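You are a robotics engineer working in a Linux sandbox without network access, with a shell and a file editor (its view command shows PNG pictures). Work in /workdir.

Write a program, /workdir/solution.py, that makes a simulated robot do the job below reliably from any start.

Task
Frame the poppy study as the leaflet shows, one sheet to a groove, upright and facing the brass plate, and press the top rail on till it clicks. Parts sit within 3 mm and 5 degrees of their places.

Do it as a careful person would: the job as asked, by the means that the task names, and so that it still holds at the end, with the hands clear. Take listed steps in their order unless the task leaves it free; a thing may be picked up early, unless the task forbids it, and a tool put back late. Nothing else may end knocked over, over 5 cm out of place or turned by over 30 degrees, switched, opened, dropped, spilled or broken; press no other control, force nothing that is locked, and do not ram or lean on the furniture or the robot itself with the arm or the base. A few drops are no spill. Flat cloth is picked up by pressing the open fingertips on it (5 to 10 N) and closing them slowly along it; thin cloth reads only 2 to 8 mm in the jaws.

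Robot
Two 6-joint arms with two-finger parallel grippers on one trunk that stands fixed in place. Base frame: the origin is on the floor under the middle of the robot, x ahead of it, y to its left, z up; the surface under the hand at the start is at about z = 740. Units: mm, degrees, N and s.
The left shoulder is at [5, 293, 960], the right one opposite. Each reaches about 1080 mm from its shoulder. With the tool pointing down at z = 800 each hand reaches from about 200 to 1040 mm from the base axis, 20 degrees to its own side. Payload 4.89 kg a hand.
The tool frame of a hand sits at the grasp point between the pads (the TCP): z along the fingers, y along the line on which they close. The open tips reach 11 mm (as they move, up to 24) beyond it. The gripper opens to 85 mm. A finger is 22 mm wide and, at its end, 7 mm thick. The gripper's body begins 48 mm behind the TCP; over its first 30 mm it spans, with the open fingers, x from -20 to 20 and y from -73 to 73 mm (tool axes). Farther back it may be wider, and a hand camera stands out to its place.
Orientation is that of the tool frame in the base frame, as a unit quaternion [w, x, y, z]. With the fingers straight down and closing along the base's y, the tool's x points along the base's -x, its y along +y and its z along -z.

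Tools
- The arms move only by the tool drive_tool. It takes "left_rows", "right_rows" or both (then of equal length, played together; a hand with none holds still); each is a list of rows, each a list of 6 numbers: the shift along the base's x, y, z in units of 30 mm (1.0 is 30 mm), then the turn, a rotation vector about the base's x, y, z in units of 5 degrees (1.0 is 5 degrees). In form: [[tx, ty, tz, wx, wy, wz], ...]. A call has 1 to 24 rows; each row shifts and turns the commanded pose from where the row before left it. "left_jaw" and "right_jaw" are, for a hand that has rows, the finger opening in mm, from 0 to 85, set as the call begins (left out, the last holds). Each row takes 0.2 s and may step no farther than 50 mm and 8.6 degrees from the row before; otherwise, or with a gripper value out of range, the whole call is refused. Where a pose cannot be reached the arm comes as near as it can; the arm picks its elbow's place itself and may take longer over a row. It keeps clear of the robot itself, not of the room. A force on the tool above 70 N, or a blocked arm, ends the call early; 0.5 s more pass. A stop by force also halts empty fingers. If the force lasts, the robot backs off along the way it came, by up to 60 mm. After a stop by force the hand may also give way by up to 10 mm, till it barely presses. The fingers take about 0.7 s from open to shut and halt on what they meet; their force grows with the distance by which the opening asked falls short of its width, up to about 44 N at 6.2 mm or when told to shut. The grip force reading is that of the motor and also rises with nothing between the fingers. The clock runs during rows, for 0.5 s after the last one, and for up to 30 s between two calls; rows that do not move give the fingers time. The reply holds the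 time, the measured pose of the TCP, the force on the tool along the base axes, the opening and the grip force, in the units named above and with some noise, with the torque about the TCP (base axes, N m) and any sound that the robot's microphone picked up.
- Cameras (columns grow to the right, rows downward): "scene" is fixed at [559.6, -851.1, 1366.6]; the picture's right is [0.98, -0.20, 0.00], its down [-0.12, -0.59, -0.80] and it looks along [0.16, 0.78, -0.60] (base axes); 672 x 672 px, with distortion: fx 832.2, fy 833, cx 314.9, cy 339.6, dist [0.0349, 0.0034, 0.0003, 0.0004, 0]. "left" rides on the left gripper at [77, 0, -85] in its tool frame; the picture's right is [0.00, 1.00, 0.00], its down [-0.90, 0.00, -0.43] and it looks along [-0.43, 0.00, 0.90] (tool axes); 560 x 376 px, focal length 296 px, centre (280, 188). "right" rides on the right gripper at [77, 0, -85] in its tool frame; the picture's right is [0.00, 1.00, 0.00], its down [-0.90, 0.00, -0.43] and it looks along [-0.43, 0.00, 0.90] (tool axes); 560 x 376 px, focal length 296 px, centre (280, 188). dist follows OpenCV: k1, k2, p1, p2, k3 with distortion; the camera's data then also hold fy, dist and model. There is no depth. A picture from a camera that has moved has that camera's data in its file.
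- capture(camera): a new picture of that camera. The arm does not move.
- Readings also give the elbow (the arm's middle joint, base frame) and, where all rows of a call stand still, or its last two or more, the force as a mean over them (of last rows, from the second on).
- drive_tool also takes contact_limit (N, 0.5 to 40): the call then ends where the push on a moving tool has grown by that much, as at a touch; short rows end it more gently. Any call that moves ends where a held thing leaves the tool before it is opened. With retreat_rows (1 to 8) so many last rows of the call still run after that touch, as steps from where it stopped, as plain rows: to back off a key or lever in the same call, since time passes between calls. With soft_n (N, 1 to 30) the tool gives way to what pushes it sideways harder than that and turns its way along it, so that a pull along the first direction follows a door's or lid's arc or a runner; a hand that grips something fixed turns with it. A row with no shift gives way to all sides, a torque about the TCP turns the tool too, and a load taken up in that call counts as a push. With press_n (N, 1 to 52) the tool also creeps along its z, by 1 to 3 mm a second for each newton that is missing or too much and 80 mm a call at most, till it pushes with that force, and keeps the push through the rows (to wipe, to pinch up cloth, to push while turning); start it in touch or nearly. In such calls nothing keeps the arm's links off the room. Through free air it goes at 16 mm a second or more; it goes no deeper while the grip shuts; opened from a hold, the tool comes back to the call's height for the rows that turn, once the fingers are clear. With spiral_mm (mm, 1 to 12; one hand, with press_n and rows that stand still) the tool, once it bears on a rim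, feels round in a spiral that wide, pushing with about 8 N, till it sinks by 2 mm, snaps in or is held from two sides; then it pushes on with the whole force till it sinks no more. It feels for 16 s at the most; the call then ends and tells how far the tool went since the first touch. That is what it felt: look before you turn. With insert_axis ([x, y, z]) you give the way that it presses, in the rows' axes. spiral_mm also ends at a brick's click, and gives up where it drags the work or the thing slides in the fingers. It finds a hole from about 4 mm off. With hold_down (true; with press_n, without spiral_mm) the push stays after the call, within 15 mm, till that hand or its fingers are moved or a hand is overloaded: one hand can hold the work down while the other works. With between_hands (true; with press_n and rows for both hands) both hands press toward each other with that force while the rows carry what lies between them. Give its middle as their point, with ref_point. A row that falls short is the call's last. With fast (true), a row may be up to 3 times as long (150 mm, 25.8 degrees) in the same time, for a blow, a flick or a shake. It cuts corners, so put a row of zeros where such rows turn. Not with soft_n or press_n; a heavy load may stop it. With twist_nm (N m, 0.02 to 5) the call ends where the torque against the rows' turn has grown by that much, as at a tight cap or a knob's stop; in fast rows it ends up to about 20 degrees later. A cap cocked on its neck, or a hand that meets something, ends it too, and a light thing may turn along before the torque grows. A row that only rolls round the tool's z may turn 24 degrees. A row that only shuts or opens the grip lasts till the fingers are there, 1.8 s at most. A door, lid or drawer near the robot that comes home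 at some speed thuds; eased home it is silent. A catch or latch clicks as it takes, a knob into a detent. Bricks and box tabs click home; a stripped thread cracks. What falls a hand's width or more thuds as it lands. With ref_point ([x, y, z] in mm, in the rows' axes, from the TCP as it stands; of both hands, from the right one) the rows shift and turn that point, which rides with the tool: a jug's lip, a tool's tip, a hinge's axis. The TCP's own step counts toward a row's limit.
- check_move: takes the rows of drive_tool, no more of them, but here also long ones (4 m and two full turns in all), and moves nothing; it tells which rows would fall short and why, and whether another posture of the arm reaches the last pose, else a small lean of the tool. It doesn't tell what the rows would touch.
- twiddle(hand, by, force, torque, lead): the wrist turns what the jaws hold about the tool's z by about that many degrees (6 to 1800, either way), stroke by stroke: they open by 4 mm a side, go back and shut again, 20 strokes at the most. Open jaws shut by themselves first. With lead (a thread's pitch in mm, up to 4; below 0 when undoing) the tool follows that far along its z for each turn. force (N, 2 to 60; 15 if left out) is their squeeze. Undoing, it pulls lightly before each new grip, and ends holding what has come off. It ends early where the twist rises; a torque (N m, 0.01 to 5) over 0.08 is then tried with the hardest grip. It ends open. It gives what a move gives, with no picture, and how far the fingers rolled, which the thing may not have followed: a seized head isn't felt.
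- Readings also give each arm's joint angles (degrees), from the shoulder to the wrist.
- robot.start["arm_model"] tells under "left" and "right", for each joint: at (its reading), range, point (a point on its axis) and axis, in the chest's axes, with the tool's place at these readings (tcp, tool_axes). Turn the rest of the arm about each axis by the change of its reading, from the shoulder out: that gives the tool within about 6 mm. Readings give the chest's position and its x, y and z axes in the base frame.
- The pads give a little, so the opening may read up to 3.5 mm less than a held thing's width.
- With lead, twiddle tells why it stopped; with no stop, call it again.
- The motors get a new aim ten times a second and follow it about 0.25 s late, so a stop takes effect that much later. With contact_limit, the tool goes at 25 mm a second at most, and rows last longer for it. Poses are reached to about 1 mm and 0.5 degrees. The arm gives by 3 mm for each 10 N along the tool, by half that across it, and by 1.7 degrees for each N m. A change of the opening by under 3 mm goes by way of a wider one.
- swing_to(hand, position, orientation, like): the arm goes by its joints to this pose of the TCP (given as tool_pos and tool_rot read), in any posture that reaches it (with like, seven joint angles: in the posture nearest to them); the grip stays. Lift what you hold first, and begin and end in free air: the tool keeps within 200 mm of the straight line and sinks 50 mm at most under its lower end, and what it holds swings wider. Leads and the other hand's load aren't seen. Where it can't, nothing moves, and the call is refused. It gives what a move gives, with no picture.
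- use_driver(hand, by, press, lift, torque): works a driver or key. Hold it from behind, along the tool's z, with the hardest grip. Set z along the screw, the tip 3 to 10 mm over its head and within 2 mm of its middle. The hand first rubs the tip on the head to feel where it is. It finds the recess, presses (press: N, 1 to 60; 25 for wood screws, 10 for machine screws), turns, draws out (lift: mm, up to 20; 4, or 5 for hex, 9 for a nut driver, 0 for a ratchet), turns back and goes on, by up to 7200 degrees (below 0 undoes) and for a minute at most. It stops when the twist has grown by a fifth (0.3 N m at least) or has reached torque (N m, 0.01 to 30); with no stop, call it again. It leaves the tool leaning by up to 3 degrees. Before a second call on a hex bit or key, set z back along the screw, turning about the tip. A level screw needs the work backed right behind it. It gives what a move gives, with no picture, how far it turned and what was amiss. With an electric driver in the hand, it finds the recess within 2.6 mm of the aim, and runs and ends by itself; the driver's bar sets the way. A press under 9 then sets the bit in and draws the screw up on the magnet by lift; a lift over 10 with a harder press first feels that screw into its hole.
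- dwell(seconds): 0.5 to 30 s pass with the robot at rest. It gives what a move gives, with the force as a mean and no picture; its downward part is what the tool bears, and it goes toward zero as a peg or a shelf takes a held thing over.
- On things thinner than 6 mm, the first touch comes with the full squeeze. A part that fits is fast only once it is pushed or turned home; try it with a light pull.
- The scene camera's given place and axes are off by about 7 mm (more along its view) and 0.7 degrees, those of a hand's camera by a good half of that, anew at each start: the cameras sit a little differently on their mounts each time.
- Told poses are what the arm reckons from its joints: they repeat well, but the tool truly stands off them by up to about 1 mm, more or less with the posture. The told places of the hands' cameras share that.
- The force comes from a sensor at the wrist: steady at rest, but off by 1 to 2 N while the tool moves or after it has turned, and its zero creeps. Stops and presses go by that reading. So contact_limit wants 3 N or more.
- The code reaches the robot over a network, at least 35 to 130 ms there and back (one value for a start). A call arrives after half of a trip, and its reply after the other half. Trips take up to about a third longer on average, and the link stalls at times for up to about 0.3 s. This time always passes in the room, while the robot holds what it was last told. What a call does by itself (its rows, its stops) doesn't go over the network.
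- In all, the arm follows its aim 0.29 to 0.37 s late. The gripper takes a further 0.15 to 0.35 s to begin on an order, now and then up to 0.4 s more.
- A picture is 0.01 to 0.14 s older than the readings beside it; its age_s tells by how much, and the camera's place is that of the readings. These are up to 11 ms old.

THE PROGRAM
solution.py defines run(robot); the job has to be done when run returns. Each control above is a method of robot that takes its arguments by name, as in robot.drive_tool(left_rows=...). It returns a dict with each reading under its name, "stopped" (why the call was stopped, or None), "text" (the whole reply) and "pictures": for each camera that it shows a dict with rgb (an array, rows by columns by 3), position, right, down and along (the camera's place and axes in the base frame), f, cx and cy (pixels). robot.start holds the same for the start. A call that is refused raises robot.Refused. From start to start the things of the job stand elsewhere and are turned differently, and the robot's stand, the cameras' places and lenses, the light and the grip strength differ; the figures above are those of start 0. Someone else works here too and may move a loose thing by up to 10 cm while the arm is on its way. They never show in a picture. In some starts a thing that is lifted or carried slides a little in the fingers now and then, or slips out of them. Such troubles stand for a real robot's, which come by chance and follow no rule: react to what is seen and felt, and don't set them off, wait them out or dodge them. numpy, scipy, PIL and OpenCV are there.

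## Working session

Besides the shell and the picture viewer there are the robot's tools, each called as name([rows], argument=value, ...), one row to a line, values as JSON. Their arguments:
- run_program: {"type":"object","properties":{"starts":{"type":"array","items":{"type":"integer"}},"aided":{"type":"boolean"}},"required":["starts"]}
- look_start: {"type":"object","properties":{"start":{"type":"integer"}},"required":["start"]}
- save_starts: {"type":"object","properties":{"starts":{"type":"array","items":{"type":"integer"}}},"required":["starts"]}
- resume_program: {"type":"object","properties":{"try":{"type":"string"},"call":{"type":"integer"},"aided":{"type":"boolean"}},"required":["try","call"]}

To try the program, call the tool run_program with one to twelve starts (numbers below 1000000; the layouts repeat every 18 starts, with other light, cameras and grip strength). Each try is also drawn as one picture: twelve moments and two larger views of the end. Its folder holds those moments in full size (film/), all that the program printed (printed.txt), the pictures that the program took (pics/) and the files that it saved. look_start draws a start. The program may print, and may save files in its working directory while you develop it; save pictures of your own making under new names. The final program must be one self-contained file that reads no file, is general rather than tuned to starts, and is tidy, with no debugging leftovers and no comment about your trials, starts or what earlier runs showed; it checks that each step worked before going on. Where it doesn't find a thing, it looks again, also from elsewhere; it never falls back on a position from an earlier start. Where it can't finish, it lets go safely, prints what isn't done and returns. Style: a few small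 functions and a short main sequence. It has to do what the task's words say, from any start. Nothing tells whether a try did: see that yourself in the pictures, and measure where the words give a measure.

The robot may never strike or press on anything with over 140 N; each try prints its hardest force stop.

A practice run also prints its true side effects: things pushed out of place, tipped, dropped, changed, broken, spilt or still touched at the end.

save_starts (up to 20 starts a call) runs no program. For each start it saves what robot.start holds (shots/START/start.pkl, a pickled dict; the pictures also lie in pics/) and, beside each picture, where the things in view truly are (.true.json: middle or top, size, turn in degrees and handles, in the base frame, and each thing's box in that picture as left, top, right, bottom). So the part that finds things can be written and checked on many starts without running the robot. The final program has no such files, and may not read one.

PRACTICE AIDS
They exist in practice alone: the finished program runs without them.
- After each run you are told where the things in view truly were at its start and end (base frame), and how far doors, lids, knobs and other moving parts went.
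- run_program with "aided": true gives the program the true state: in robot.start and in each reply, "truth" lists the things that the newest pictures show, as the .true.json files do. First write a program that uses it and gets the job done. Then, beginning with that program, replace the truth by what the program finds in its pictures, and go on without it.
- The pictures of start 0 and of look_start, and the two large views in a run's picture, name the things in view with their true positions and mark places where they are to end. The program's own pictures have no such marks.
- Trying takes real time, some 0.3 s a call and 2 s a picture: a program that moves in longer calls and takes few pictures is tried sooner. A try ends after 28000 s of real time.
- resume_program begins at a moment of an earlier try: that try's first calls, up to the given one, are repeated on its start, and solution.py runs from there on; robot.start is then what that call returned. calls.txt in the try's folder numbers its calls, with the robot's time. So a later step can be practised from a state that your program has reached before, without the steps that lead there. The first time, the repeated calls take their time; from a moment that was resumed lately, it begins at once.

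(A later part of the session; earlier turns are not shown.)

```bash
cd /workdir && sed -n 1,380p dev/task.py
```

```text
# ---------------------------------------------------------------- hands

def downward(position, heading=0.0, pitch=0.0):
    """A tool pose with the fingers pointing down, then pitched back toward the camera's side."""
    return pose(position, (0, 0, heading)) @ pose(turn=(0, 180 + pitch, 0))


def aimed(target, distance, heading=0.0, tilt=SIGHT):
    """The tool pose whose camera looks at the target, tilted that far from straight down."""
    tool = downward((0, 0, 0), heading, SIGHT - tilt)
    sight = np.array([-np.sin(np.radians(SIGHT)), 0, np.cos(np.radians(SIGHT))])
    return pose(target - carry(tool, CAMERA_AT + distance * sight)) @ tool


def raised(place, by):
    return pose((0, 0, by)) @ place


def at_height(place, z):
    return raised(place, z - place[2, 3])


def heading_and_lean(tool):
    """The tool's turn about the vertical, then its lean from straight down as a rotation vector."""
    turn = tool @ inverse(downward((0, 0, 0)))
    heading = np.degrees(np.arctan2(turn[1, 0] - turn[0, 1], turn[0, 0] + turn[1, 1]))
    return np.r_[heading, twist(pose(turn=(0, 0, -heading)) @ turn)[3:]]


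def rows_between(start, end, step, swing=8.0):
    """Rows for a straight move whose heading never passes through the wrist's dead side."""
    first, last = heading_and_lean(start), heading_and_lean(end)
    shift = end[:3, 3] - start[:3, 3]
    count = int(max(np.linalg.norm(shift) / step, np.linalg.norm(last - first) / swing)) + 1
    turns = [pose(turn=(0, 0, angles[0])) @ pose(turn=angles[1:])
             for angles in np.linspace(first, last, count + 1)]
    return [[*shift / count / 30, *twist(after @ inverse(before))[3:] / 5]
            for before, after in zip(turns, turns[1:])]


class Hand:
    """One arm with its gripper and camera, and the part that it holds."""

    def __init__(self, robot, side, readings):
        self.robot, self.side, self.readings = robot, side, readings
        self.camera = Camera()
        self.part, self.hold, self.taken_from, self.heard = None, None, None, ""

    @property
    def pose(self):
        tool = pose(self.readings[f"{self.side}_tool_pos"])
        tool[:3, :3] = Rotation.from_quat(np.roll(self.readings[f"{self.side}_tool_rot"], -1)).as_matrix()
        return tool

    @property
    def gap(self):
        return self.readings[f"{self.side}_finger_gap"]

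    def drive(self, rows, jaw=None, **limits):
        """Play the rows; tell whether they ran to their end."""
        if jaw is not None:
            limits[f"{self.side}_jaw"] = jaw
        for first in range(0, len(rows), 24):
            reply = self.robot.drive_tool(**{f"{self.side}_rows": rows[first:first + 24]}, **limits)
            self.readings.update(reply)
            self.heard += "".join(line for line in reply["text"].splitlines() if "heard" in line)
            if self.part:
                self.part.pose = self.pose @ self.hold
                if self.gap < self.part.width / 2:
                    self.part = None
                    raise Missed
            if reply["stopped"]:
                return False
        return True

    def reach(self, target, step=5.0, force=5.0):
        """Move gently; tell whether the hand got there without touching anything."""
        return self.drive(rows_between(self.pose, target, step), contact_limit=force)

    def move(self, target, step=40.0, jaw=None):
        """Move through free air."""
        for _ in range(2):
            if not self.drive(rows_between(self.pose, target, step) + [STILL], jaw):
                break
            if np.linalg.norm(twist(inverse(target) @ self.pose) * (1, 1, 1, 2, 2, 2)) < 6:
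                return
        raise Failure(f"the {self.side} hand cannot get to {target[:3, 3].round()}")

    def travel(self, target, jaw=None):
        """Go over the top of everything on the board."""
        height = CARRY_Z if self.part else CLEAR_Z
        if self.pose[2, 3] < height - 8:
            self.move(at_height(self.pose, height))
        if target[2, 3] < height - 8:
            self.move(at_height(target, height), jaw=jaw)
        self.move(target, jaw=jaw)

    def park(self):
        if np.linalg.norm(self.pose[:3, 3] - PARK[self.side]) > 10:
            self.travel(downward(PARK[self.side]))

    def can_visit(self, *targets):
        """Whether the arm reaches these poses, one after the other."""
        rows = [row for start, end in zip((self.pose, *targets), targets)
                for row in rows_between(start, end, 400, 60)]
        return "short" not in self.robot.check_move(**{f"{self.side}_rows": rows})["text"]

    def grasp(self, part):
        """Shut the fingers, which square the part and centre it between them."""
        self.drive([STILL] * 5, jaw=0)
        if abs(self.gap - part.width) > 2 + part.width / 10:
            raise Missed
        hold = inverse(self.pose) @ part.pose
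        hold = pose(turn=np.degrees(np.cross(hold[:3, 1] * hold[1, 1], (0, 1, 0)))) @ hold
        self.part, self.hold, self.taken_from = part, pose((0, -hold[1, 3], 0)) @ hold, part.pose

    def release(self):
        self.part = None
        self.drive([STILL] * 4, jaw=min(self.gap + 18, 62))

    def withdraw(self):
        """Put a part that is still held back where it came from, and rise."""
        if self.part:
            place = self.taken_from @ inverse(self.hold)
            self.travel(raised(place, 35))
            self.reach(place)
            self.release()
        self.move(at_height(self.pose, CARRY_Z))


# ---------------------------------------------------------------- finding things

class Bench:
    """The two hands and what is known of the things before them."""

    def __init__(self, robot):
        self.robot, readings = robot, dict(robot.start)
        self.hand, self.watcher = Hand(robot, "right", readings), Hand(robot, "left", readings)
        self.board, self.frame, self.rail = make_board(), make_frame(), make_rail()
        self.leaflet = make_leaflet_zone()
        self.sheets = [make_sheet("backing board", 4), make_sheet("poppy study", 4),
                       make_sheet("window mount", 3), make_sheet("glass pane", 3, clear=True)]

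    def scene(self, *but):
        """The things whose places are known."""
        things = [self.board, self.leaflet, self.frame, self.rail, *self.sheets]
        return [thing for thing in things if thing.pose is not None and thing not in but]

    def look(self, hand, tool=None, jaw=None):
        if tool is not None:
            hand.travel(tool, jaw)
        picture = self.robot.capture(camera=hand.side)["pictures"][hand.side]
        return View(picture, hand.camera,
                    [(h.pose, gripper_boxes(h.gap)) for h in (self.hand, self.watcher)])


def find_from_above(bench, thing, size, height, redness, doubt, lies):
    """Search for a thing, from more and more places till it is found.

    lies are the poses that it may have against the middle of its outline.
    """
    def possible(place):
        return is_clear(raised(place, 8), thing.boxes, scene, -5)

    bench.watcher.park()
    hand, scene, views = bench.hand, bench.scene(thing, bench.hand.part), []
    hiding = [other for other in scene if other is not bench.board]
    last = [] if thing.pose is None else [footprint(thing)]
    middle = last[0][:2, 3] if last else WORK_AREA
    for x, y in np.clip(VANTAGES + np.clip(middle, (600, -720), (700, -80)), (540, -720), (760, -80)):
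        views = views[-1:] + [bench.look(hand, aimed((x, y, BOARD_Z), 470, tilt=8))]
        if hand.part:
            views[-1].grippers.append((hand.part.pose, hand.part.boxes))
        if len(views) == 2:
            places = search(views, hiding, middle, size, height, redness) + last
            guesses = [place @ lie for place in places for lie in lies]
            if best_fit(views, hiding, thing, guesses, doubt, possible) > (GOOD if redness else SURE):
                return views
    thing.pose = None
    raise Failure(f"the {thing.name} is not to be seen")


def find_board(bench):
    """Find the board; what is known to stand on it is taken to have moved with it."""
    board = bench.board
    load = {thing: inverse(board.pose) @ thing.pose for thing in bench.scene(board)}
    for thing in load:
        thing.pose = None
    views = find_from_above(bench, board, (600, 260), 0, -0.03, LEVEL, EITHER_WAY)
    for thing, place in {**load, bench.leaflet: np.eye(4)}.items():
        thing.pose = board.pose @ place
    return views


def find_frame(bench):
    """Find the frame; once its front is known, it is taken not to have been turned round."""
    frame, before = bench.frame, bench.frame.pose
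    views = find_from_above(bench, frame, (210, 100), 14, 0.23, LEVEL, EITHER_WAY)
    if before is not None and frame.pose[:3, 0] @ before[:3, 0] < 0:
        frame.pose = frame.pose @ HALF_TURN
    return views


def find_brass_plate(frame, views):
    """Turn the frame's pose so that its front is the side with the bright yellow plate."""
    plate = grid(np.linspace(-28, 28, 15), (-40, -36, -32), (14.6,))
    front, back = (colour_of(views, frame, plate * (1, side, 1), [frame]) for side in (1, -1))
    if back[1] ** 2 / back[0] > front[1] ** 2 / front[0]:
        frame.pose = frame.pose @ HALF_TURN


def survey(bench):
    """Find board and frame, learn how the right camera sits, and tell the sheets apart."""
    hand, board, frame = bench.hand, bench.board, bench.frame
    for _ in range(3):
        frame.pose = None
        views = find_board(bench) + find_frame(bench)
        front = (yaw_of(board.pose) + 180) % 180 - 90
        fronts = [bench.look(hand, aimed(carry(board.pose, (x, 10, 60)), 340, front, 35))
                  for x in (-150, 150)]
        turned = [bench.look(hand, aimed(carry(frame.pose, (0, 0, 70)), 300, heading))
                  for heading in (70, -70)]
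        for reach in (14, 4):
            fit(views[-2:] + fronts + turned, [board, frame],
                {board: LEVEL, frame: LEVEL, hand.camera: MOUNT}, reach)
        if min(support([view], frame, [board, frame]) for view in views[-2:] + turned) > GOOD:
            find_brass_plate(frame, views[-2:] + turned)
            return name_sheets(bench, fronts)
    raise Failure("the pictures of the frame do not agree")


def stand_guesses(stand):
    return [stand @ pose((x, 0, 0), (lean, 0, 0)) for x in (0, -20, 20) for lean in (0, -4, 4)]


def name_sheets(bench, views):
    """Tell by the colour of its face which sheet is in which stand, and which way the study faces."""
    probe, scene = make_sheet("sheet", 4), [bench.board, bench.frame]
    band = grid(np.linspace(-60, 60, 25), (-2.5,), (98, 101, 104))
    white = colour_of(views, bench.board, grid(np.linspace(-290, 290, 59), (-90, 10), (0.5,)), scene)
    costs = []
    for x, y in STANDS:
        best_fit(views, scene, probe, stand_guesses(bench.board.pose @ pose((x, y, 0))), IN_STAND)
        red, green, blue = np.log(colour_of(views, probe, band, scene) / white)
        looks = np.array([green / 3, red - green, blue - green])
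        costs.append([np.linalg.norm(looks - face) for face in FACES])
    costs = np.array(costs)
    table = np.c_[costs[:, 0], costs[:, 1:3].min(1), costs[:, 3], np.full(4, 0.2)]
    for k, n in zip(*linear_sum_assignment(table)):
        backward = n == 1 and costs[k, 2] < costs[k, 1]
        bench.sheets[n].stand = pose((*STANDS[k], 0), (0, 0, 180 * backward))
        bench.sheets[n].pose = bench.board.pose @ bench.sheets[n].stand


# ---------------------------------------------------------------- setting a held part on its seat

def watch_frame(bench):
    """Bring the left camera to where it sees the frame most nearly from its front or back."""
    headings = np.arange(-95, -24, 5)
    facing = np.abs(np.sin(np.radians(headings - yaw_of(bench.frame.pose))))
    tool = aimed(carry(bench.frame.pose, (0, 0, 130)), 330, headings[facing.argmax()], 55)
    if np.linalg.norm(twist(inverse(tool) @ bench.watcher.pose)) > 10:
        bench.watcher.travel(tool)


def measure(bench, part):
    """Measure the frame and the held part together; tell whether the frame is still there."""
    hand, watcher, frame, board = bench.hand, bench.watcher, bench.frame, bench.board
    watch_frame(bench)
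    side, top = bench.look(watcher), bench.look(hand)
    before, scene = frame.pose, bench.scene()
    calibrate(side, scene, [board, frame])
    fit([side, top], scene, {board: NEARLY, frame: ON_BOARD, watcher.camera: NEARLY_MOUNT}, 6)
    if support([side], frame, scene) < GOOD:
        frame.pose = before
        return False
    pad = carry(hand.pose, [(0, 0, tip_reach(hand.gap) - 3)])
    doubt = RAIL_IN_HAND if part is bench.rail else SHEET_IN_HAND
    guesses = [part.pose @ pose(slide) for slide in grid((0, -25, 25), (0,), (0, -8, -16))]
    if best_fit([side], scene, part, guesses, doubt,
                lambda place: inside(carry(inverse(place), pad), part.boxes, 2)[0]) < FAIR:
        raise Failure(f"the {part.name} is not to be seen in the fingers")
    fit([side, top], scene, {frame: NEARLY, part: doubt, watcher.camera: NEARLY_MOUNT}, 3)
    hand.hold = inverse(hand.pose) @ part.pose
    return True


def misfit(one, other):
    """How far apart a part's lower corners are at these two poses."""
    corners = grid((-75, 75), (0,), (0,))
    return np.linalg.norm(carry(one, corners) - carry(other, corners), axis=1).max()


def line_up(bench, part, seat, gate):
    """Bring the held part right over its seat, with its foot at the gate's height over the frame's."""
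    hand, frame = bench.hand, bench.frame

    def place(height):
        return frame.pose @ at_height(seat, height)

    for _ in range(3):
        hand.travel(place(PEG_TOP + 30) @ inverse(hand.hold))
        if not measure(bench, part):
            find_frame(bench)
            continue
        hand.move(place(gate + 15) @ inverse(hand.hold), step=10)
        if hand.reach(place(gate) @ inverse(hand.hold)) and measure(bench, part):
            hand.move(place(gate) @ inverse(hand.hold))
            return
    raise Failure(f"the {part.name} cannot be lined up with the frame")


# ---------------------------------------------------------------- sliding a lying part

def slide(bench, hand, part, shift, spots, line):
    """Press the fingertips, set along the line, on a spot of the part and draw it along.

    The rear fingertip is held a little lower, to catch an edge, and the two close far enough to
    hold the mount's border. Tells whether there was room.
    """
    (bench.watcher if hand is bench.hand else bench.hand).park()
    along = np.degrees(np.arctan2(line[1], line[0])) % 180 - 90
    lean = pose(turn=4 * np.cross(shift, (0, 0, 1)) / np.linalg.norm(shift))
    solids, others = [*gripper_boxes(SLIDING_GAP), CAMERA_BOX], bench.scene(part, bench.board)
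    for spot, pitch, heading in product(spots, (0, 20, -25), (along, along - 180 * np.sign(along))):
        tips = pose(carry(part.pose, spot)) @ lean @ downward((0, 0, 0), heading, pitch)
        start = tips @ pose((0, 0, -tip_reach(SLIDING_GAP)))
        end = pose(shift) @ start
        way = [pose(shift * share) @ raised(start, 8) for share in np.linspace(0, 1, 12)]
        if (all(is_clear(tool, solids, others) for tool in way)
                and hand.can_visit(at_height(start, CLEAR_Z), start, end, at_height(end, CLEAR_Z))):
            break
    else:
        return False
    hand.travel(raised(start, 25), jaw=SLIDING_GAP)
    if not hand.reach(raised(start, -25), force=3):
        hand.drive([STILL] * 4, jaw=18, press_n=4)
        hand.drive(rows_between(start, end, 4), press_n=6)
        hand.release()
        part.pose = pose(shift) @ part.pose
    return True


# ---------------------------------------------------------------- sheets

def sheet_grip(*places):
    """The grip on a sheet's top edge, whichever way round suits the wrist at these places."""
    grip = downward((0, 0, SHEET_HEIGHT + tip_reach(0) - GRIP_DEPTH))
    return min(grip, grip @ HALF_TURN, key=lambda g: max(abs(yaw_of(p @ g)) for p in places))


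def pick_from_stand(bench, sheet, seat):
    """Take the sheet from its stand; tell whether it was there."""
    hand, board, stand = bench.hand, bench.board, bench.board.pose @ sheet.stand
    bench.watcher.park()
    grip = sheet_grip(stand, bench.frame.pose @ seat)
    front = (yaw_of(stand) + 180) % 180 - 90
    views = [bench.look(hand, aimed(carry(stand, SHEET_MIDDLE), 290, front, 35), jaw=38),
             bench.look(hand, raised(stand @ grip, 85))]
    fit(views, bench.scene(), {board: NEARLY}, 4)
    stand = board.pose @ sheet.stand
    if best_fit(views, bench.scene(), sheet, stand_guesses(stand), IN_STAND) < GOOD:
        sheet.pose = stand
        find_board(bench)
        if misfit(sheet.pose, stand) > 6:
            raise Missed
        return False
    sheet.pose = stand @ pose(((inverse(stand) @ sheet.pose)[0, 3], 0, 0))
    hand.move(raised(sheet.pose @ grip, GRIP_DEPTH + 8), step=20)
    if not hand.reach(sheet.pose @ grip):
        raise Missed
    hand.grasp(sheet)
    return True


def find_fallen(bench, sheet):
    """Find the sheet where it lies; its foot is the edge nearest to where the foot last was."""
    before = sheet.pose
```

```bash
cd /workdir && sed -n 380,800p dev/task.py; cat dev/tail.py; cat /tmp/p.py
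```

```text
    before = sheet.pose
    lies = [pose((0, 0, z), (90 + slope, 0, 0)) @ pose(-SHEET_MIDDLE)
            for z, slope in ((-6, 0), (10, -14), (10, 14), (22, 0), (38, -19), (38, 19))]
    find_from_above(bench, sheet, (150, SHEET_HEIGHT), 10, None, FALLEN, lies)
    ways = [sheet.pose @ about(SHEET_MIDDLE, turn) for turn in np.vstack([np.zeros(3), 180 * np.eye(3)])]
    sheet.pose = min(ways, key=lambda way: misfit(way, before))


def find_table_edge(bench, sheet):
    """A pose on the table's front edge, with y pointing inward."""
    edge, x, y = make_table_edge(), bench.board.pose[0, 3], np.clip(sheet.pose[1, 3], -700, -80)
    views = [bench.look(bench.hand, aimed((x - before, y, TABLE_Z), 400, tilt=8)) for before in (130, 110, 75)]
    guesses = [pose((x - before, y, TABLE_Z), (0, 0, yaw))
               for before in range(135, 280, 15) for yaw in (-94, -90, -86)]
    if best_fit(views, bench.scene(), edge, guesses, ACROSS) < SURE:
        raise Failure("the table's edge is not to be seen")
    return edge.pose


def way_to_edge(bench, sheet, edge):
    """A lying sheet's next shift, if any: past the board's end, over the edge, beside the arm."""
    board, middle = bench.board.pose, carry(sheet.pose, SHEET_MIDDLE)
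    side = np.sign(carry(inverse(board), middle)[0])
    room = (side * bounds(inverse(board) @ sheet.pose, sheet.boxes)[0, :, 0]).min() - 300
    back = carry(inverse(edge), middle)[1]
    if room < -6:
        return board[:3, 0] * side * (18 - room)
    if back > 29:
        return board[:3, :3] @ (0.04 * side, -1, 0) * (back - 20)
    if BESIDE_ARM < middle[1] < board[1, 3]:
        return edge[:3, 0] * (middle[1] - BESIDE_ARM + 15)
    return None


def sliding_spots(sheet, shift):
    """Spots to slide a sheet by, best with one finger behind its trailing edge, and the fingers' line."""
    way = max(np.vstack([np.eye(3), -np.eye(3)]), key=lambda axis: shift @ sheet.pose[:3, :3] @ axis)
    half = np.abs(way) @ np.ptp(sheet.boxes[0], axis=0) / 2
    return [SHEET_MIDDLE + along * way + across * np.cross(way, (0, 1, 0))
            for along in (10 - half, 0, half - 10) for across in (0, -20, 20)], sheet.pose[:3, :3] @ way


def bring_to_edge(bench, sheet, edge):
    """Slide the lying sheet, with either hand, till a part of it overhangs the table."""
    for _ in range(2 * TRIES):
        if (shift := way_to_edge(bench, sheet, edge)) is None:
            return
        if not any(slide(bench, hand, sheet, shift * share, *sliding_spots(sheet, shift))
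                   for share in (1, 0.5) for hand in (bench.hand, bench.watcher)):
            break
        find_fallen(bench, sheet)
    raise Failure(f"the fallen {sheet.name} cannot be slid to the table's edge")


def leaning(place, angle):
    """A lying sheet's pose when its top edge has been raised by this angle about its foot."""
    return place @ pose(turn=(-angle * np.sign(place[2, 1]), 0, 0))


def scoop(bench, sheet, grip):
    """Raise the overhanging top edge on the lower finger, grip it, and lift the sheet upright."""
    hand = bench.hand
    for slope, turn in product(SCOOP_SLOPES, EITHER_WAY):
        tilted = leaning(sheet.pose, slope)
        on_pad = carry(tilted, (0, -20 * np.sign(sheet.pose[2, 1]), SHEET_HEIGHT))
        under = pose(carry(sheet.pose, (0, 0, SHEET_HEIGHT)) - on_pad) @ tilted @ grip @ turn
        start = pose(35 * sheet.pose[:3, 2]) @ under
        lifted = raised(tilted @ grip @ turn, 100)
        upright = downward((*sheet.pose[:2, 3], CARRY_Z), heading_and_lean(lifted)[0])
        if hand.can_visit(at_height(start, CLEAR_Z), start, under, lifted, upright):
            break
    else:
        raise Failure(f"the fallen {sheet.name} is out of reach")
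    hand.travel(start, jaw=52)
    if not hand.reach(under) or not hand.reach(tilted @ grip @ turn):
        raise Missed
    sheet.pose = tilted
    hand.grasp(sheet)
    hand.move(lifted, step=20)
    hand.move(upright, step=20)


def turn_over(bench, sheet, lying):
    """Lay the held sheet down again like a page, with the held edge away from the table's edge."""
    hand = bench.hand
    laid = pose(-30 * lying[:3, 2]) @ lying @ about(SHEET_MIDDLE, (180, 0, 0))
    tool = leaning(laid, 40) @ inverse(hand.hold)
    hand.travel(raised(tool, 20))
    hand.reach(raised(tool, -5), force=3)
    hand.release()
    hand.move(hand.pose @ pose((0, 0, -50)), step=4)
    sheet.pose = laid @ about(SHEET_MIDDLE, (0, 180, 0))


def pick_fallen(bench, sheet, seat):
    """Take up a fallen sheet at the table's edge. Only the study has a right way up."""
    find_fallen(bench, sheet)
    edge = find_table_edge(bench, sheet)
    bring_to_edge(bench, sheet, edge)
    facing = sheet.pose[:3, 2] @ edge[:3, 1]
    if abs(facing) < 0.75:
        raise Failure(f"the fallen {sheet.name} lies crosswise")
    if facing > 0:
        sheet.pose = sheet.pose @ about(SHEET_MIDDLE, (0, 180, 0))
    lying = sheet.pose
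    scoop(bench, sheet, sheet_grip(bench.frame.pose @ seat))
    if facing > 0 and sheet.name == "poppy study":
        turn_over(bench, sheet, lying)
        pick_fallen(bench, sheet, seat)


def lower_sheet(bench, sheet, seat, first):
    """Slide the held sheet down its groove as far as the fingers can go; tell whether it went."""
    hand, frame = bench.hand, bench.frame
    line_up(bench, sheet, seat, POST_TOP + 4)
    if not hand.reach(raised(hand.pose, -16), step=3, force=4):
        return False
    seated = frame.pose @ seat @ inverse(hand.hold)
    tips_clear = frame.pose[2, 3] + POST_TOP + tip_reach(0) + 1
    hand.reach(at_height(hand.pose, seated[2, 3] if first else tips_clear), force=8)
    if (inverse(frame.pose) @ sheet.pose)[2, 3] > GROOVE_FLOOR + GRIP_DEPTH + 8:
        return False
    return support([bench.look(hand)], frame, bench.scene()) > FAIR


def feel_seated(bench, sheet, seat):
    """Tap the sheet's top edge with shut fingers to check that it is right down."""
    hand = bench.hand
    level = (bench.frame.pose @ seat)[2, 3] + SHEET_HEIGHT + tip_reach(0)
    hand.move(at_height(hand.pose, level + GRIP_DEPTH + 15))
    hand.drive([STILL] * 3, jaw=0)
    for force in (4, 10):
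        hand.reach(at_height(hand.pose, level - 4), force=force)
        if hand.pose[2, 3] < level + 2.5:
            return
    raise Failure(f"the {sheet.name} sticks out of its groove")


def frame_sheet(bench, sheet, groove):
    hand, frame, seat = bench.hand, bench.frame, pose((0, groove, GROOVE_FLOOR))
    for _ in range(TRIES):
        try:
            if not hand.part:
                if not pick_from_stand(bench, sheet, seat):
                    pick_fallen(bench, sheet, seat)
                hand.move(at_height(hand.pose, CARRY_Z), step=20)
            if lower_sheet(bench, sheet, seat, first=groove == GROOVES[0]):
                break
            find_frame(bench)
        except Missed:
            hand.release()
    else:
        raise Failure(f"the {sheet.name} does not go into its groove")
    hand.release()
    sheet.pose = None
    if not sheet.clear:
        frame.boxes = np.vstack([frame.boxes, sheet.boxes + seat[:3, 3]])
    feel_seated(bench, sheet, seat)


# ---------------------------------------------------------------- top rail

def plan_rail_grip(bench, place, span=60):
    """The deepest, most central grip across the rail that has room, and the opening for it."""
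    options = product((62, 54), range(-span, span + 1, 5), np.arange(1.5, 10), (0, 180))
    for opening, along, height, heading in sorted(
            options, key=lambda o: abs(o[1]) / 8 + o[2] - o[0] / 8):
        tool = place @ downward((along, 0, height + tip_reach(44)), heading)
        solids = [*gripper_boxes(opening), *gripper_boxes(44)[:2], CAMERA_BOX]
        if abs(yaw_of(tool)) < 115 and is_clear(tool, solids, bench.scene(bench.rail)):
            return tool, opening
    return None


def make_room(bench):
    """Draw the rail the shortest free way to where the hand has room on both its sides."""
    rail, others = bench.rail, bench.scene(bench.rail)
    body, hand_room = [box(97, 21, (5, RAIL_HEIGHT))], [box(20, 48, (5, 70)), box(40, 85, (70, 160))]
    for shift in sorted(grid(range(-80, 81, 10), range(-80, 81, 10), (0,)), key=np.linalg.norm):
        way = [pose(shift * share) @ rail.pose for share in np.linspace(0.2, 1, 5)]
        if (is_clear(way[-1], hand_room, others) and all(is_clear(p, body, others, 0) for p in way)
                and slide(bench, bench.hand, rail, shift, [(0, 0, RAIL_HEIGHT)], rail.pose[:3, 0])):
            return
    raise Failure("there is no room for the fingers beside the top rail")


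def pick_rail(bench):
    hand, rail = bench.hand, bench.rail
    find_frame(bench)
    lies = [pose(turn=(roll, 0, 0)) for roll in (0, -12, 12)]
    find_from_above(bench, rail, (196, 44), RAIL_HEIGHT - 2, 0.23, LYING, lies)
    middle, heading = carry(rail.pose, (0, 0, RAIL_HEIGHT)), (yaw_of(rail.pose) + 90) % 180 - 90
    views = [bench.look(hand, aimed(middle, 270, heading / 2, 30), jaw=62),
             bench.look(hand, downward((*middle[:2], BOARD_Z + PEG_TOP + 35), heading))]
    fit(views, bench.scene(), {bench.board: NEARLY}, 4)
    guesses = [rail.pose @ about((0, 0, RAIL_HEIGHT), (roll, 0, 0)) for roll in (0, -6, 6)]
    if best_fit(views, bench.scene(), rail, guesses, LYING) < GOOD:
        raise Missed
    if not (plan := plan_rail_grip(bench, rail.pose)):
        make_room(bench)
        raise Missed
    tool, opening = plan
    above = tool @ pose((0, 0, -45))
    hand.move(at_height(above, hand.pose[2, 3]), jaw=opening)
    hand.move(above, step=20)
    if best_fit([bench.look(hand)], bench.scene(), rail, [rail.pose], NEARLY) < FAIR or not hand.reach(tool):
        raise Missed
    hand.grasp(rail)
    hand.move(raised(hand.pose, 170), step=20)


def rail_seat(bench):
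    """The rail's place on the posts, whichever way round is nearer for the wrist."""
    seat = pose((0, 0, POST_TOP))
    return min(seat, seat @ HALF_TURN,
               key=lambda s: abs(yaw_of(bench.frame.pose @ s @ inverse(bench.hand.hold))))


def press_rail(bench):
    """Set the held rail on the pegs and press; tell whether it has clicked."""
    def over_pegs():
        return (inverse(bench.frame.pose) @ bench.rail.pose)[2, 3] - PEG_TOP

    hand = bench.hand
    line_up(bench, bench.rail, rail_seat(bench), PEG_TOP + 4)
    hand.heard = ""
    hand.reach(raised(hand.pose, -17), step=3, force=6)
    if over_pegs() > -4:
        hand.drive([STILL] * 3, press_n=10, spiral_mm=4)
    for force in (10, 18, 28):
        if "snap" in hand.heard or over_pegs() > -4:
            break
        hand.drive([STILL] * 6, press_n=force)
    return "snap" in hand.heard


def fit_rail(bench):
    hand, rail, frame = bench.hand, bench.rail, bench.frame
    for _ in range(TRIES):
        try:
            if not hand.part:
                pick_rail(bench)
            if press_rail(bench):
                break
            find_frame(bench)
        except Missed:
            hand.release()
    else:
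        raise Failure("the top rail does not click on")
    seat = rail_seat(bench)
    hand.release()
    hand.move(at_height(hand.pose, CARRY_Z))
    rail.pose = frame.pose @ seat
    views = [bench.look(bench.watcher), bench.look(hand)]
    fit(views, bench.scene(), {frame: NEARLY, rail: LYING}, 6)
    if misfit(rail.pose, frame.pose @ seat) > 2.5:
        raise Failure("the top rail does not sit flush on the posts")


def run(robot):
    bench = Bench(robot)
    left = [part.name for part in (*bench.sheets, bench.rail)]
    try:
        survey(bench)
        for sheet, groove in zip(bench.sheets, GROOVES):
            frame_sheet(bench, sheet, groove)
            left.remove(sheet.name)
        fit_rail(bench)
        print("The study is framed and the top rail has clicked on.")
    except (Failure, robot.Refused) as problem:
        print(f"Stopped: {problem}. Not fitted: {', '.join(left)}.")
    for last_step in (bench.hand.withdraw, bench.watcher.park):
        try:
            last_step()
        except (Failure, Missed, robot.Refused):
            print("A hand could not be withdrawn.")


# ======== DEBUG TAIL ========
import pickle, builtins, time, traceback
np.set_printoptions(precision=2, suppress=True, linewidth=200)
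_LOG = open('log.txt', 'w'); _TR = {}; _V = []; _B = []; _D = [0]
def _log(*a): builtins.print(' ' * _D[0] + ' '.join(str(x) for x in a), file=_LOG, flush=True)
def _show(t):
    if t.pose is None: return t.name + ' None'
    y = yaw_of(t.pose)
    if abs(t.pose[2, 1]) > .6: return f'{t.name} mid{carry(t.pose, (0, 0, 55))} x{t.pose[:3, 0]} top{t.pose[:3, 2]}'
    return f'{t.name} mid{carry(t.pose, (0, 0, t.boxes[:, 1, 2].max() / 2))} yaw {y:.2f} tilt{twist(pose(turn=(0, 0, -y)) @ t.pose)[3:5]}'
def _upd(r):
    for t in r.get('truth') or []:
        if 'size' in t:
            v = (t['centre'], t['yaw'], t['tilt'], t['foot_top_z'])
            if _TR.get(t['name']) != v: _log('      *', t['name'], v)
            _TR[t['name']] = v
class _Robot:
    def __init__(s, r): s.r = r; s.start = r.start; s.Refused = r.Refused; s.n = 0; _upd(r.start)
    def __getattr__(s, k): return getattr(s.r, k)
    def capture(s, **k):
        r = s.r.capture(**k); s.n += 1; s.pic = r['pictures'][k['camera']]; _upd(r); return r
    def check_move(s, **k):
        r = s.r.check_move(**k); s.n += 1; _log('check', r['text'][:150]); return r
    def drive_tool(s, **k):
        l = s.r.drive_tool(**k); s.n += 1
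        for h in ('left', 'right'):
            if h + '_rows' not in k: continue
            T = np.eye(4); T[:3, :3] = Rotation.from_quat(np.roll(l[h + '_tool_rot'], -1)).as_matrix()
            extra = [x for x in l['text'].split('\n') if not x.startswith(('left', 'right', 'chest', 'time', 'stopped'))]
            _log(f'#{s.n}', l['time_s'], h[0], l[h + '_tool_pos'], round(yaw_of(T), 1), 'F', l[h + '_wrist_force'], 'gap', l[h + '_finger_gap'], l[h + '_finger_force'],
                 {a: b for a, b in k.items() if 'rows' not in a} or '', ('STOP ' + l['stopped'].split(':', 1)[-1][:45]) if l['stopped'] else '', extra or '')
        _upd(l); return l
_look = Bench.look
def _look2(self, hand, tool=None, jaw=None):
    v = _look(self, hand, tool, jaw); v.n = len(_V); _log('view', v.n, hand.side)
    if not _B: _B.append(self)
    _V.append(dict(pic=self.robot.pic, hand=hand.side, grippers=v.grippers, truth=dict(_TR), view=v, cam=hand.camera.pose, poses={t.name: t.pose for t in self.scene()}))
    return v
Bench.look = _look2
def _wrap(name, after=None):
    f = globals()[name]
    def g(*a, **k):
        names = [x.name for x in a if isinstance(x, Thing)]
        if not after: _log('==', name, *names); _D[0] += 1
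        try:
            r = f(*a, **k)
        except Exception as e:
            _log('!!', name, repr(e)); raise
        finally:
            if not after: _D[0] -= 1
        if after: after(r, *a, **k)
        elif isinstance(r, (bool, np.bool_)): _log('->', name, r)
        return r
    globals()[name] = g
_Q = [0]
_bf = best_fit
def best_fit(views, scene, thing, guesses, *a, **k):
    _Q[0] += 1; r = _bf(views, scene, thing, guesses, *a, **k); _Q[0] -= 1
    _log('best_fit', [v.n for v in views], len(guesses), f'{r:.2f}', _show(thing)); return r
_cal = calibrate
def calibrate(view, scene, things):
    _Q[0] += 1; _cal(view, scene, things); _Q[0] -= 1
def _afit(r, views, scene, doubts, *a, **k):
    if _Q[0]: return
    _Q[0] += 1
    for i in doubts:
        _log('fit', [v.n for v in views], *((_show(i), np.array([support([v], i, scene) for v in views])) if isinstance(i, Thing) else ('cam', twist(i.pose))))
    _Q[0] -= 1
    for v in views: _V[v.n].update(cam=v.camera.pose, poses={t.name: t.pose for t in scene})
_wrap('fit', _afit)
_wrap('support', lambda r, v, t, s: _Q[0] or _log('support', [x.n for x in v], t.name, f'{r:.2f}'))
_wrap('misfit', lambda r, p, q: r > 20 or _log('misfit', f'{r:.2f}', twist(inverse(q) @ p)))
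_wrap('colour_of', lambda r, v, t, *a: _log('colour', t.name, r))
for _n in TRACE:
    if _n in globals(): _wrap(_n)
# HOOK: topple a sheet on purpose to practise picking it up
_pfs = pick_from_stand; _done = set()
def pick_from_stand(bench, sheet, seat):
    ok = _pfs(bench, sheet, seat); hand = bench.hand
    way = HOOK.get(sheet.name.split()[0])
    if ok and way and sheet.name not in _done:
        _done.add(sheet.name); _log('HOOK topple', sheet.name, way)
        base = sheet.pose @ pose((0, 7 * way, 19.5))
        hand.move(raised(hand.pose, 24), step=8)
        hand.move(raised(base @ pose(turn=(-8 * way, 0, 0)) @ inverse(hand.hold), 3), step=8)
        hand.part = None
        hand.drive([STILL] * 2 + [[0, 0, 1.2, 0, 0, 0]] * 3 + [STILL] * 3, jaw=60)
        raise Missed
    return ok
_pr = press_rail
def press_rail(bench):
    if HOOK.get('railmiss') and 'rail' not in _done:
        _done.add('rail'); return False
    return _pr(bench)
_lu = line_up
def line_up(bench, part, seat, gate):
    _lu(bench, part, seat, gate)
    if HOOK.get('railoff') and part is bench.rail and 'off' not in _done:
        _done.add('off'); a = time.time() * 1000 % 6.283; d = HOOK['railoff'] * np.array([np.cos(a), np.sin(a), 0]); _log('HOOK off', d)
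        bench.hand.move(pose(d) @ bench.hand.pose)
_run = run
def run(robot):
    try: _run(_Robot(robot))
    finally:
        _log('cpu', time.process_time())
        pickle.dump([{k: x for k, x in v.items() if k != 'view'} for v in _V], open('views.pkl', 'wb'))
import re
def sub(path, pairs):
    s=open(path).read()
    for a,b in pairs:
        assert s.count(a)==1,(s.count(a),a)
        s=s.replace(a,b)
    open(path,'w').write(s)
```

```bash
cd /workdir && cat dev/g.py && cat dev/fin.py && cat dev/trace.txt && ls runs | tail -20 && ls runs/037_start48 && grep -n "best_fit\|==\|!!\|view\|colour" runs/037_start48/log.txt | sed -n 1,200p | cut -c1-220
```

```text
import sys, pickle, importlib.util
sys.path.insert(0,'/workdir/dev')
import numpy as np, cv2
np.set_printoptions(precision=2, suppress=True, linewidth=200)
exec(open('/workdir/dev/vision.py').read()+open('/workdir/dev/task.py').read())
def views_of(run):
    D=pickle.load(open(f'/workdir/runs/{run}/views.pkl','rb')); V=[]
    for d in D:
        c=Camera(); c.pose=d['cam']; v=View(d['pic'],c,d['grippers']); v.d=d; V.append(v)
    return V
def things_of(v):
    T=dict((t.name,t) for t in [make_board(),make_leaflet_zone(),make_frame(),make_rail(),make_sheet("backing board", 4), make_sheet("poppy study", 4),make_sheet("window mount", 3), make_sheet("glass pane", 3, clear=True)])
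    for n,p in v.d['poses'].items(): T[n].pose=p
    return T
def show(t):
    y=yaw_of(t.pose)
    if abs(t.pose[2, 1]) > .6: return f'{t.name} mid{carry(t.pose, (0, 0, 55))} x{t.pose[:3, 0]} top{t.pose[:3, 2]}'
    return f'{t.name} mid{carry(t.pose, (0, 0, t.boxes[:, 1, 2].max() / 2))} yaw {y:.2f} tilt{twist(pose(turn=(0, 0, -y)) @ t.pose)[3:5]}'
def draw(views, things, name='a', k=1.0, cols=2):
    ims=[]
    for v in views:
        im=cv2.resize(v.d['pic']['rgb'],None,fx=k,fy=k,interpolation=cv2.INTER_CUBIC).copy()
        for t in things:
            if t.pose is None: continue
            w=carry(t.pose,t.points); s=v.shows(w,[x for x in things if x.pose is not None])
            for p in v.pixels(w[s]): cv2.circle(im,(int(round((p[0]+.5)*k-.5)),int(round((p[1]+.5)*k-.5))),0,(255,0,255),-1)
        ims.append(im)
    while len(ims)%cols and len(ims)>cols: ims.append(np.zeros_like(ims[0]))
    im=np.vstack([np.hstack(ims[i:i+cols]) for i in range(0,len(ims),cols)])
    cv2.imwrite(f'/workdir/v/{name}.png',im[...,::-1])
"""Judge aided runs by the last truth in their logs: python3 dev/fin.py 036"""
import sys,glob,re,ast,numpy as np
for pat in sys.argv[1:]:
  for f in sorted(glob.glob(f'/workdir/runs/{pat}_*/log.txt'),key=lambda f:(f.split('/')[-2][:3],int(f.split('start')[-1].split('/')[0]))):
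    t=open(f).read(); T={}
    for m in re.finditer(r'\* ([a-z ]+) (\(.*\))',t): T[m[1]]=ast.literal_eval(m[2])
    F=T['box frame']; a=np.radians(F[1]); out=[]
    for n in ('backing board','poppy study','window mount','glass pane','top rail'):
        d=np.subtract(T[n][0],F[0]); v=-np.sin(a)*d[0]+np.cos(a)*d[1]; u=np.cos(a)*d[0]+np.sin(a)*d[1]
        out.append(f"{n[:2]} {u:4.1f} {v:5.1f} z{T[n][0][2]:.0f} y{(T[n][1]-F[1]+90)%360-90:.0f} t{T[n][2]}")
    ev=[k+str(t.count(s)) for k,s in (('missed','Missed()'),('fallen','== pick_fallen'),('relower','-> lower_sheet False'),('moved','-> measure False'),('room','== make_room'),('spiral','spiral_mm'),('repress','-> press_rail False'),('reboard','Failure')) if s in t]
    print(f.split('/')[-2],' | '.join(out),*ev)
survey name_sheets measure line_up pick_from_stand pick_fallen slide scoop turn_over find_table_edge make_room lower_sheet feel_seated frame_sheet pick_rail press_rail fit_rail  find_board find_frame find_fallen 032_start41
032_start42
033_start37
033_start41
033_start42
034_start37
034_start41
034_start42
034_start44
035_start37
035_start42
035_start46
036_start39
036_start40
036_start43
036_start47
037_start38
037_start45
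037_start48
037_start51
calls.txt
film
film.png
log.txt
pics
printed.txt
solution.py
views.pkl
8:== survey
9: == find_board
12:  view 0 right
15:  view 1 right
16:  best_fit [0, 1] 24 0.85 framing board mid[ 734.55 -231.28  756.39] yaw -87.92 tilt[ 0. -0.]
17: == find_frame
19:  view 2 right
21:  view 3 right
22:  best_fit [2, 3] 24 0.93 box frame mid[ 774.41 -229.34  818.17] yaw -87.94 tilt[ 0. -0.]
24: view 4 right
26: view 5 right
28: view 6 right
30: view 7 right
41: colour box frame [238.13 215.95 134.23]
42: colour box frame [175.79 132.97 108.52]
43: == name_sheets
44:  colour framing board [223.66 201.65 172.29]
45:  best_fit [4, 5] 9 0.94 sheet mid[682.05 -31.94 802.09] yaw -88.12 tilt[-0.11 -0.08]
46:  colour sheet [194.2  187.04 145.21]
47:  best_fit [4, 5] 9 0.99 sheet mid[ 696.96 -441.62  802.26] yaw -87.80 tilt[-0.25  0.05]
48:  colour sheet [127.36 165.78 216.31]
49:  best_fit [4, 5] 9 0.84 sheet mid[792.28 -27.63 802.04] yaw -88.09 tilt[-0.07 -0.03]
50:  colour sheet [55.78 57.19 58.74]
51:  best_fit [4, 5] 9 0.99 sheet mid[ 810.74 -437.32  802.26] yaw -88.02 tilt[-4.02 -0.05]
52:  colour sheet [192.32 196.77 186.55]
53:== frame_sheet backing board
54: == pick_from_stand backing board
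56:  view 8 right
59:  view 9 right
61:  best_fit [8, 9] 9 0.97 backing board mid[791.99 -27.69 802.58] yaw -87.89 tilt[-0.06 -0.05]
68: == lower_sheet backing board
69:  == line_up backing board
72:   == measure backing board
75:    view 10 left
77:    view 11 right
82:    best_fit [10] 9 0.99 backing board mid[ 788.73 -232.98  977.83] yaw -87.90 tilt[ 0.41 -0.05]
91:   == measure backing board
92:    view 12 left
93:    view 13 right
98:    best_fit [12] 9 0.97 backing board mid[ 788.19 -232.99  945.71] yaw -88.31 tilt[-0.16 -0.11]
109:  view 14 right
113: == feel_seated backing board
118:== frame_sheet poppy study
119: == pick_from_stand poppy study
124:  view 15 right
127:  view 16 right
129:  best_fit [15, 16] 9 1.00 poppy study mid[ 696.64 -441.35  802.76] yaw -87.92 tilt[0.23 0.01]
143: == pick_from_stand poppy study
145:  view 17 right
148:  view 18 right
150:  best_fit [17, 18] 9 0.56 poppy study mid[ 697.24 -440.78  802.28] yaw -87.91 tilt[ 0.49 -0.03]
151:  == find_board
154:   view 19 right
156:   view 20 right
157:   best_fit [19, 20] 26 0.84 framing board mid[ 734.34 -235.45  756.4 ] yaw -87.93 tilt[-0. -0.]
160: == pick_fallen poppy study
161:  == find_fallen poppy study
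163:   view 21 right
165:   view 22 right
166:   best_fit [21, 22] 78 0.98 poppy study mid[ 750.65 -439.19  767.62] x[ 0.03 -1.    0.01] top[-1.   -0.03 -0.01]
167:  == find_table_edge poppy study
169:   view 23 right
171:   view 24 right
173:   view 25 right
174:   best_fit [23, 24, 25] 30 1.00 table's edge mid[ 547.32 -441.11  740.  ] yaw -89.95 tilt[0. 0.]
175:  == slide poppy study
190:  == find_fallen poppy study
194:   view 26 right
196:   view 27 right
197:   best_fit [26, 27] 78 0.99 poppy study mid[ 755.   -591.68  747.02] x[ 0.04 -1.   -0.06] top[-1.   -0.04 -0.01]
198:  == slide poppy study
210:  == find_fallen poppy study
213:   view 28 right
215:   view 29 right
216:   best_fit [28, 29] 78 0.99 poppy study mid[ 756.67 -612.94  741.91] x[ 0.04 -1.   -0.  ] top[-1.   -0.04  0.01]
218:  == slide poppy study
231:  == find_fallen poppy study
234:   view 30 right
236:   view 31 right
237:   best_fit [30, 31] 78 0.99 poppy study mid[ 568.92 -626.3   742.31] x[ 0.04 -1.    0.01] top[-1.   -0.04 -0.07]
239:  == slide poppy study
249:  == find_fallen poppy study
252:   view 32 right
254:   view 33 right
255:   best_fit [32, 33] 78 0.98 poppy study mid[ 569.78 -720.94  741.42] x[ 0.04 -1.    0.01] top[-1.   -0.04 -0.02]
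257:  == scoop poppy study
265:   !! scoop Missed()
266:  !! pick_fallen Missed()
268: == pick_from_stand poppy study
271:  view 34 right
274:  view 35 right
276:  best_fit [34, 35] 9 0.36 poppy study mid[ 696.71 -455.75  802.16] yaw -87.77 tilt[ 0.96 -0.1 ]
277:  == find_board
280:   view 36 right
282:   view 37 right
283:   best_fit [36, 37] 26 0.89 framing board mid[ 734.17 -235.36  756.18] yaw -87.94 tilt[-0. -0.]
286: == pick_fallen poppy study
287:  == find_fallen poppy study
289:   view 38 right
291:   view 39 right
292:   best_fit [38, 39] 78 0.88 poppy study mid[ 611.6  -779.03  745.76] x[ 0.03 -1.   -0.01] top[-1.   -0.03  0.  ]
293:  == find_table_edge poppy study
295:   view 40 right
297:   view 41 right
299:   view 42 right
300:   best_fit [40, 41, 42] 30 1.00 table's edge mid[ 547.53 -700.    740.  ] yaw -89.95 tilt[0. 0.]
301:  == slide poppy study
312:  == find_fallen poppy study
315:   view 43 right
317:   view 44 right
318:   best_fit [43, 44] 78 0.98 poppy study mid[ 567.09 -785.18  741.16] x[ 0.04 -1.    0.02] top[-1.   -0.04  0.  ]
320:  == scoop poppy study
335: == lower_sheet poppy study
336:  == line_up poppy study
339:   == measure poppy study
343:    view 45 left
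344:    view 46 right
349:    best_fit [45] 9 0.95 poppy study mid[ 779.06 -233.15  966.41] yaw -88.05 tilt[-0.51  1.99]
358:   == measure poppy study
359:    view 47 left
360:    view 48 right
365:    best_fit [47] 9 0.94 poppy study mid[ 778.52 -233.44  944.51] yaw -88.02 tilt[-0.22 -0.29]
375:  view 49 right
380: == feel_seated poppy study
384:== frame_sheet window mount
385: == pick_from_stand window mount
389:  view 50 right
392:  view 51 right
394:  best_fit [50, 51] 9 1.00 window mount mid[ 806.75 -437.59  802.76] yaw -86.80 tilt[ 0.03 -0.01]
408: == pick_from_stand window mount
410:  view 52 right
413:  view 53 right
415:  best_fit [52, 53] 9 0.36 window mount mid[ 811.68 -457.89  801.95] yaw -87.56 tilt[-5.41 -0.05]
416:  == find_board
419:   view 54 right
421:   view 55 right
422:   best_fit [54, 55] 26 0.84 framing board mid[ 734.19 -235.46  756.01] yaw -87.94 tilt[-0. -0.]
425: == pick_fallen window mount
426:  == find_fallen window mount
428:   view 56 right
430:   view 57 right
431:   best_fit [56, 57] 78 0.99 window mount mid[ 737.83 -440.65  768.09] x[ 0.04 -1.    0.  ] top[-1.   -0.04 -0.01]
432:  == find_table_edge window mount
434:   view 58 right
436:   view 59 right
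438:   view 60 right
439:   best_fit [58, 59, 60] 30 0.98 table's edge mid[ 547.3  -438.54  740.  ] yaw -89.97 tilt[0. 0.]
440:  == slide window mount
455:  == find_fallen window mount
458:   view 61 right
460:   view 62 right
461:   best_fit [61, 62] 78 1.00 window mount mid[ 744.59 -612.81  742.85] x[ 0.08 -1.    0.  ] top[-1.   -0.08 -0.  ]
462:  == slide window mount
476:  == find_fallen window mount
479:   view 63 right
481:   view 64 right
482:   best_fit [63, 64] 78 1.00 window mount mid[ 568.08 -625.16  742.55] x[ 0.08 -1.   -0.  ] top[-1.   -0.08 -0.03]
484:  == slide window mount
495:  == find_fallen window mount
498:   view 65 right
500:   view 66 right
501:   best_fit [65, 66] 78 1.00 window mount mid[ 568.56 -722.09  742.76] x[ 0.08 -1.   -0.  ] top[-1.   -0.08 -0.01]
503:  == scoop window mount
518: == lower_sheet window mount
519:  == line_up window mount
522:   !! line_up Missed()
523:  !! lower_sheet Missed()
525: == pick_from_stand window mount
527:  view 67 right
530:  view 68 right
532:  best_fit [67, 68] 9 0.32 window mount mid[ 811.54 -454.97  801.71] yaw -87.90 tilt[-5.2   0.04]
533:  == find_board
536:   view 69 right
538:   view 70 right
539:   best_fit [69, 70] 26 0.92 framing board mid[ 734.15 -235.41  755.94] yaw -87.94 tilt[-0. -0.]
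542: == pick_fallen window mount
543:  == find_fallen window mount
545:   view 71 right
547:   view 72 right
548:   best_fit [71, 72] 78 1.00 window mount mid[ 697.83 -691.42  741.99] x[ 0.06 -1.    0.  ] top[-1.   -0.06 -0.01]
549:  == find_table_edge window mount
551:   view 73 right
553:   view 74 right
555:   view 75 right
556:   best_fit [73, 74, 75] 30 1.00 table's edge mid[ 547.51 -687.91  740.  ] yaw -89.96 tilt[0. 0.]
557:  == slide window mount
571:  == find_fallen window mount
574:   view 76 right
576:   view 77 right
577:   best_fit [76, 77] 78 1.00 window mount mid[ 567.14 -701.63  742.63] x[ 0.06 -1.   -0.  ] top[-1.   -0.06 -0.02]
579:  == slide window mount
591:  == find_fallen window mount
594:   view 78 right
596:   view 79 right
597:   best_fit [78, 79] 78 1.00 window mount mid[ 567.58 -720.35  743.81] x[ 0.07 -1.   -0.  ] top[-1.   -0.07 -0.  ]
599:  == scoop window mount
614: == lower_sheet window mount
615:  == line_up window mount
618:   == measure window mount
620:    view 80 left
```

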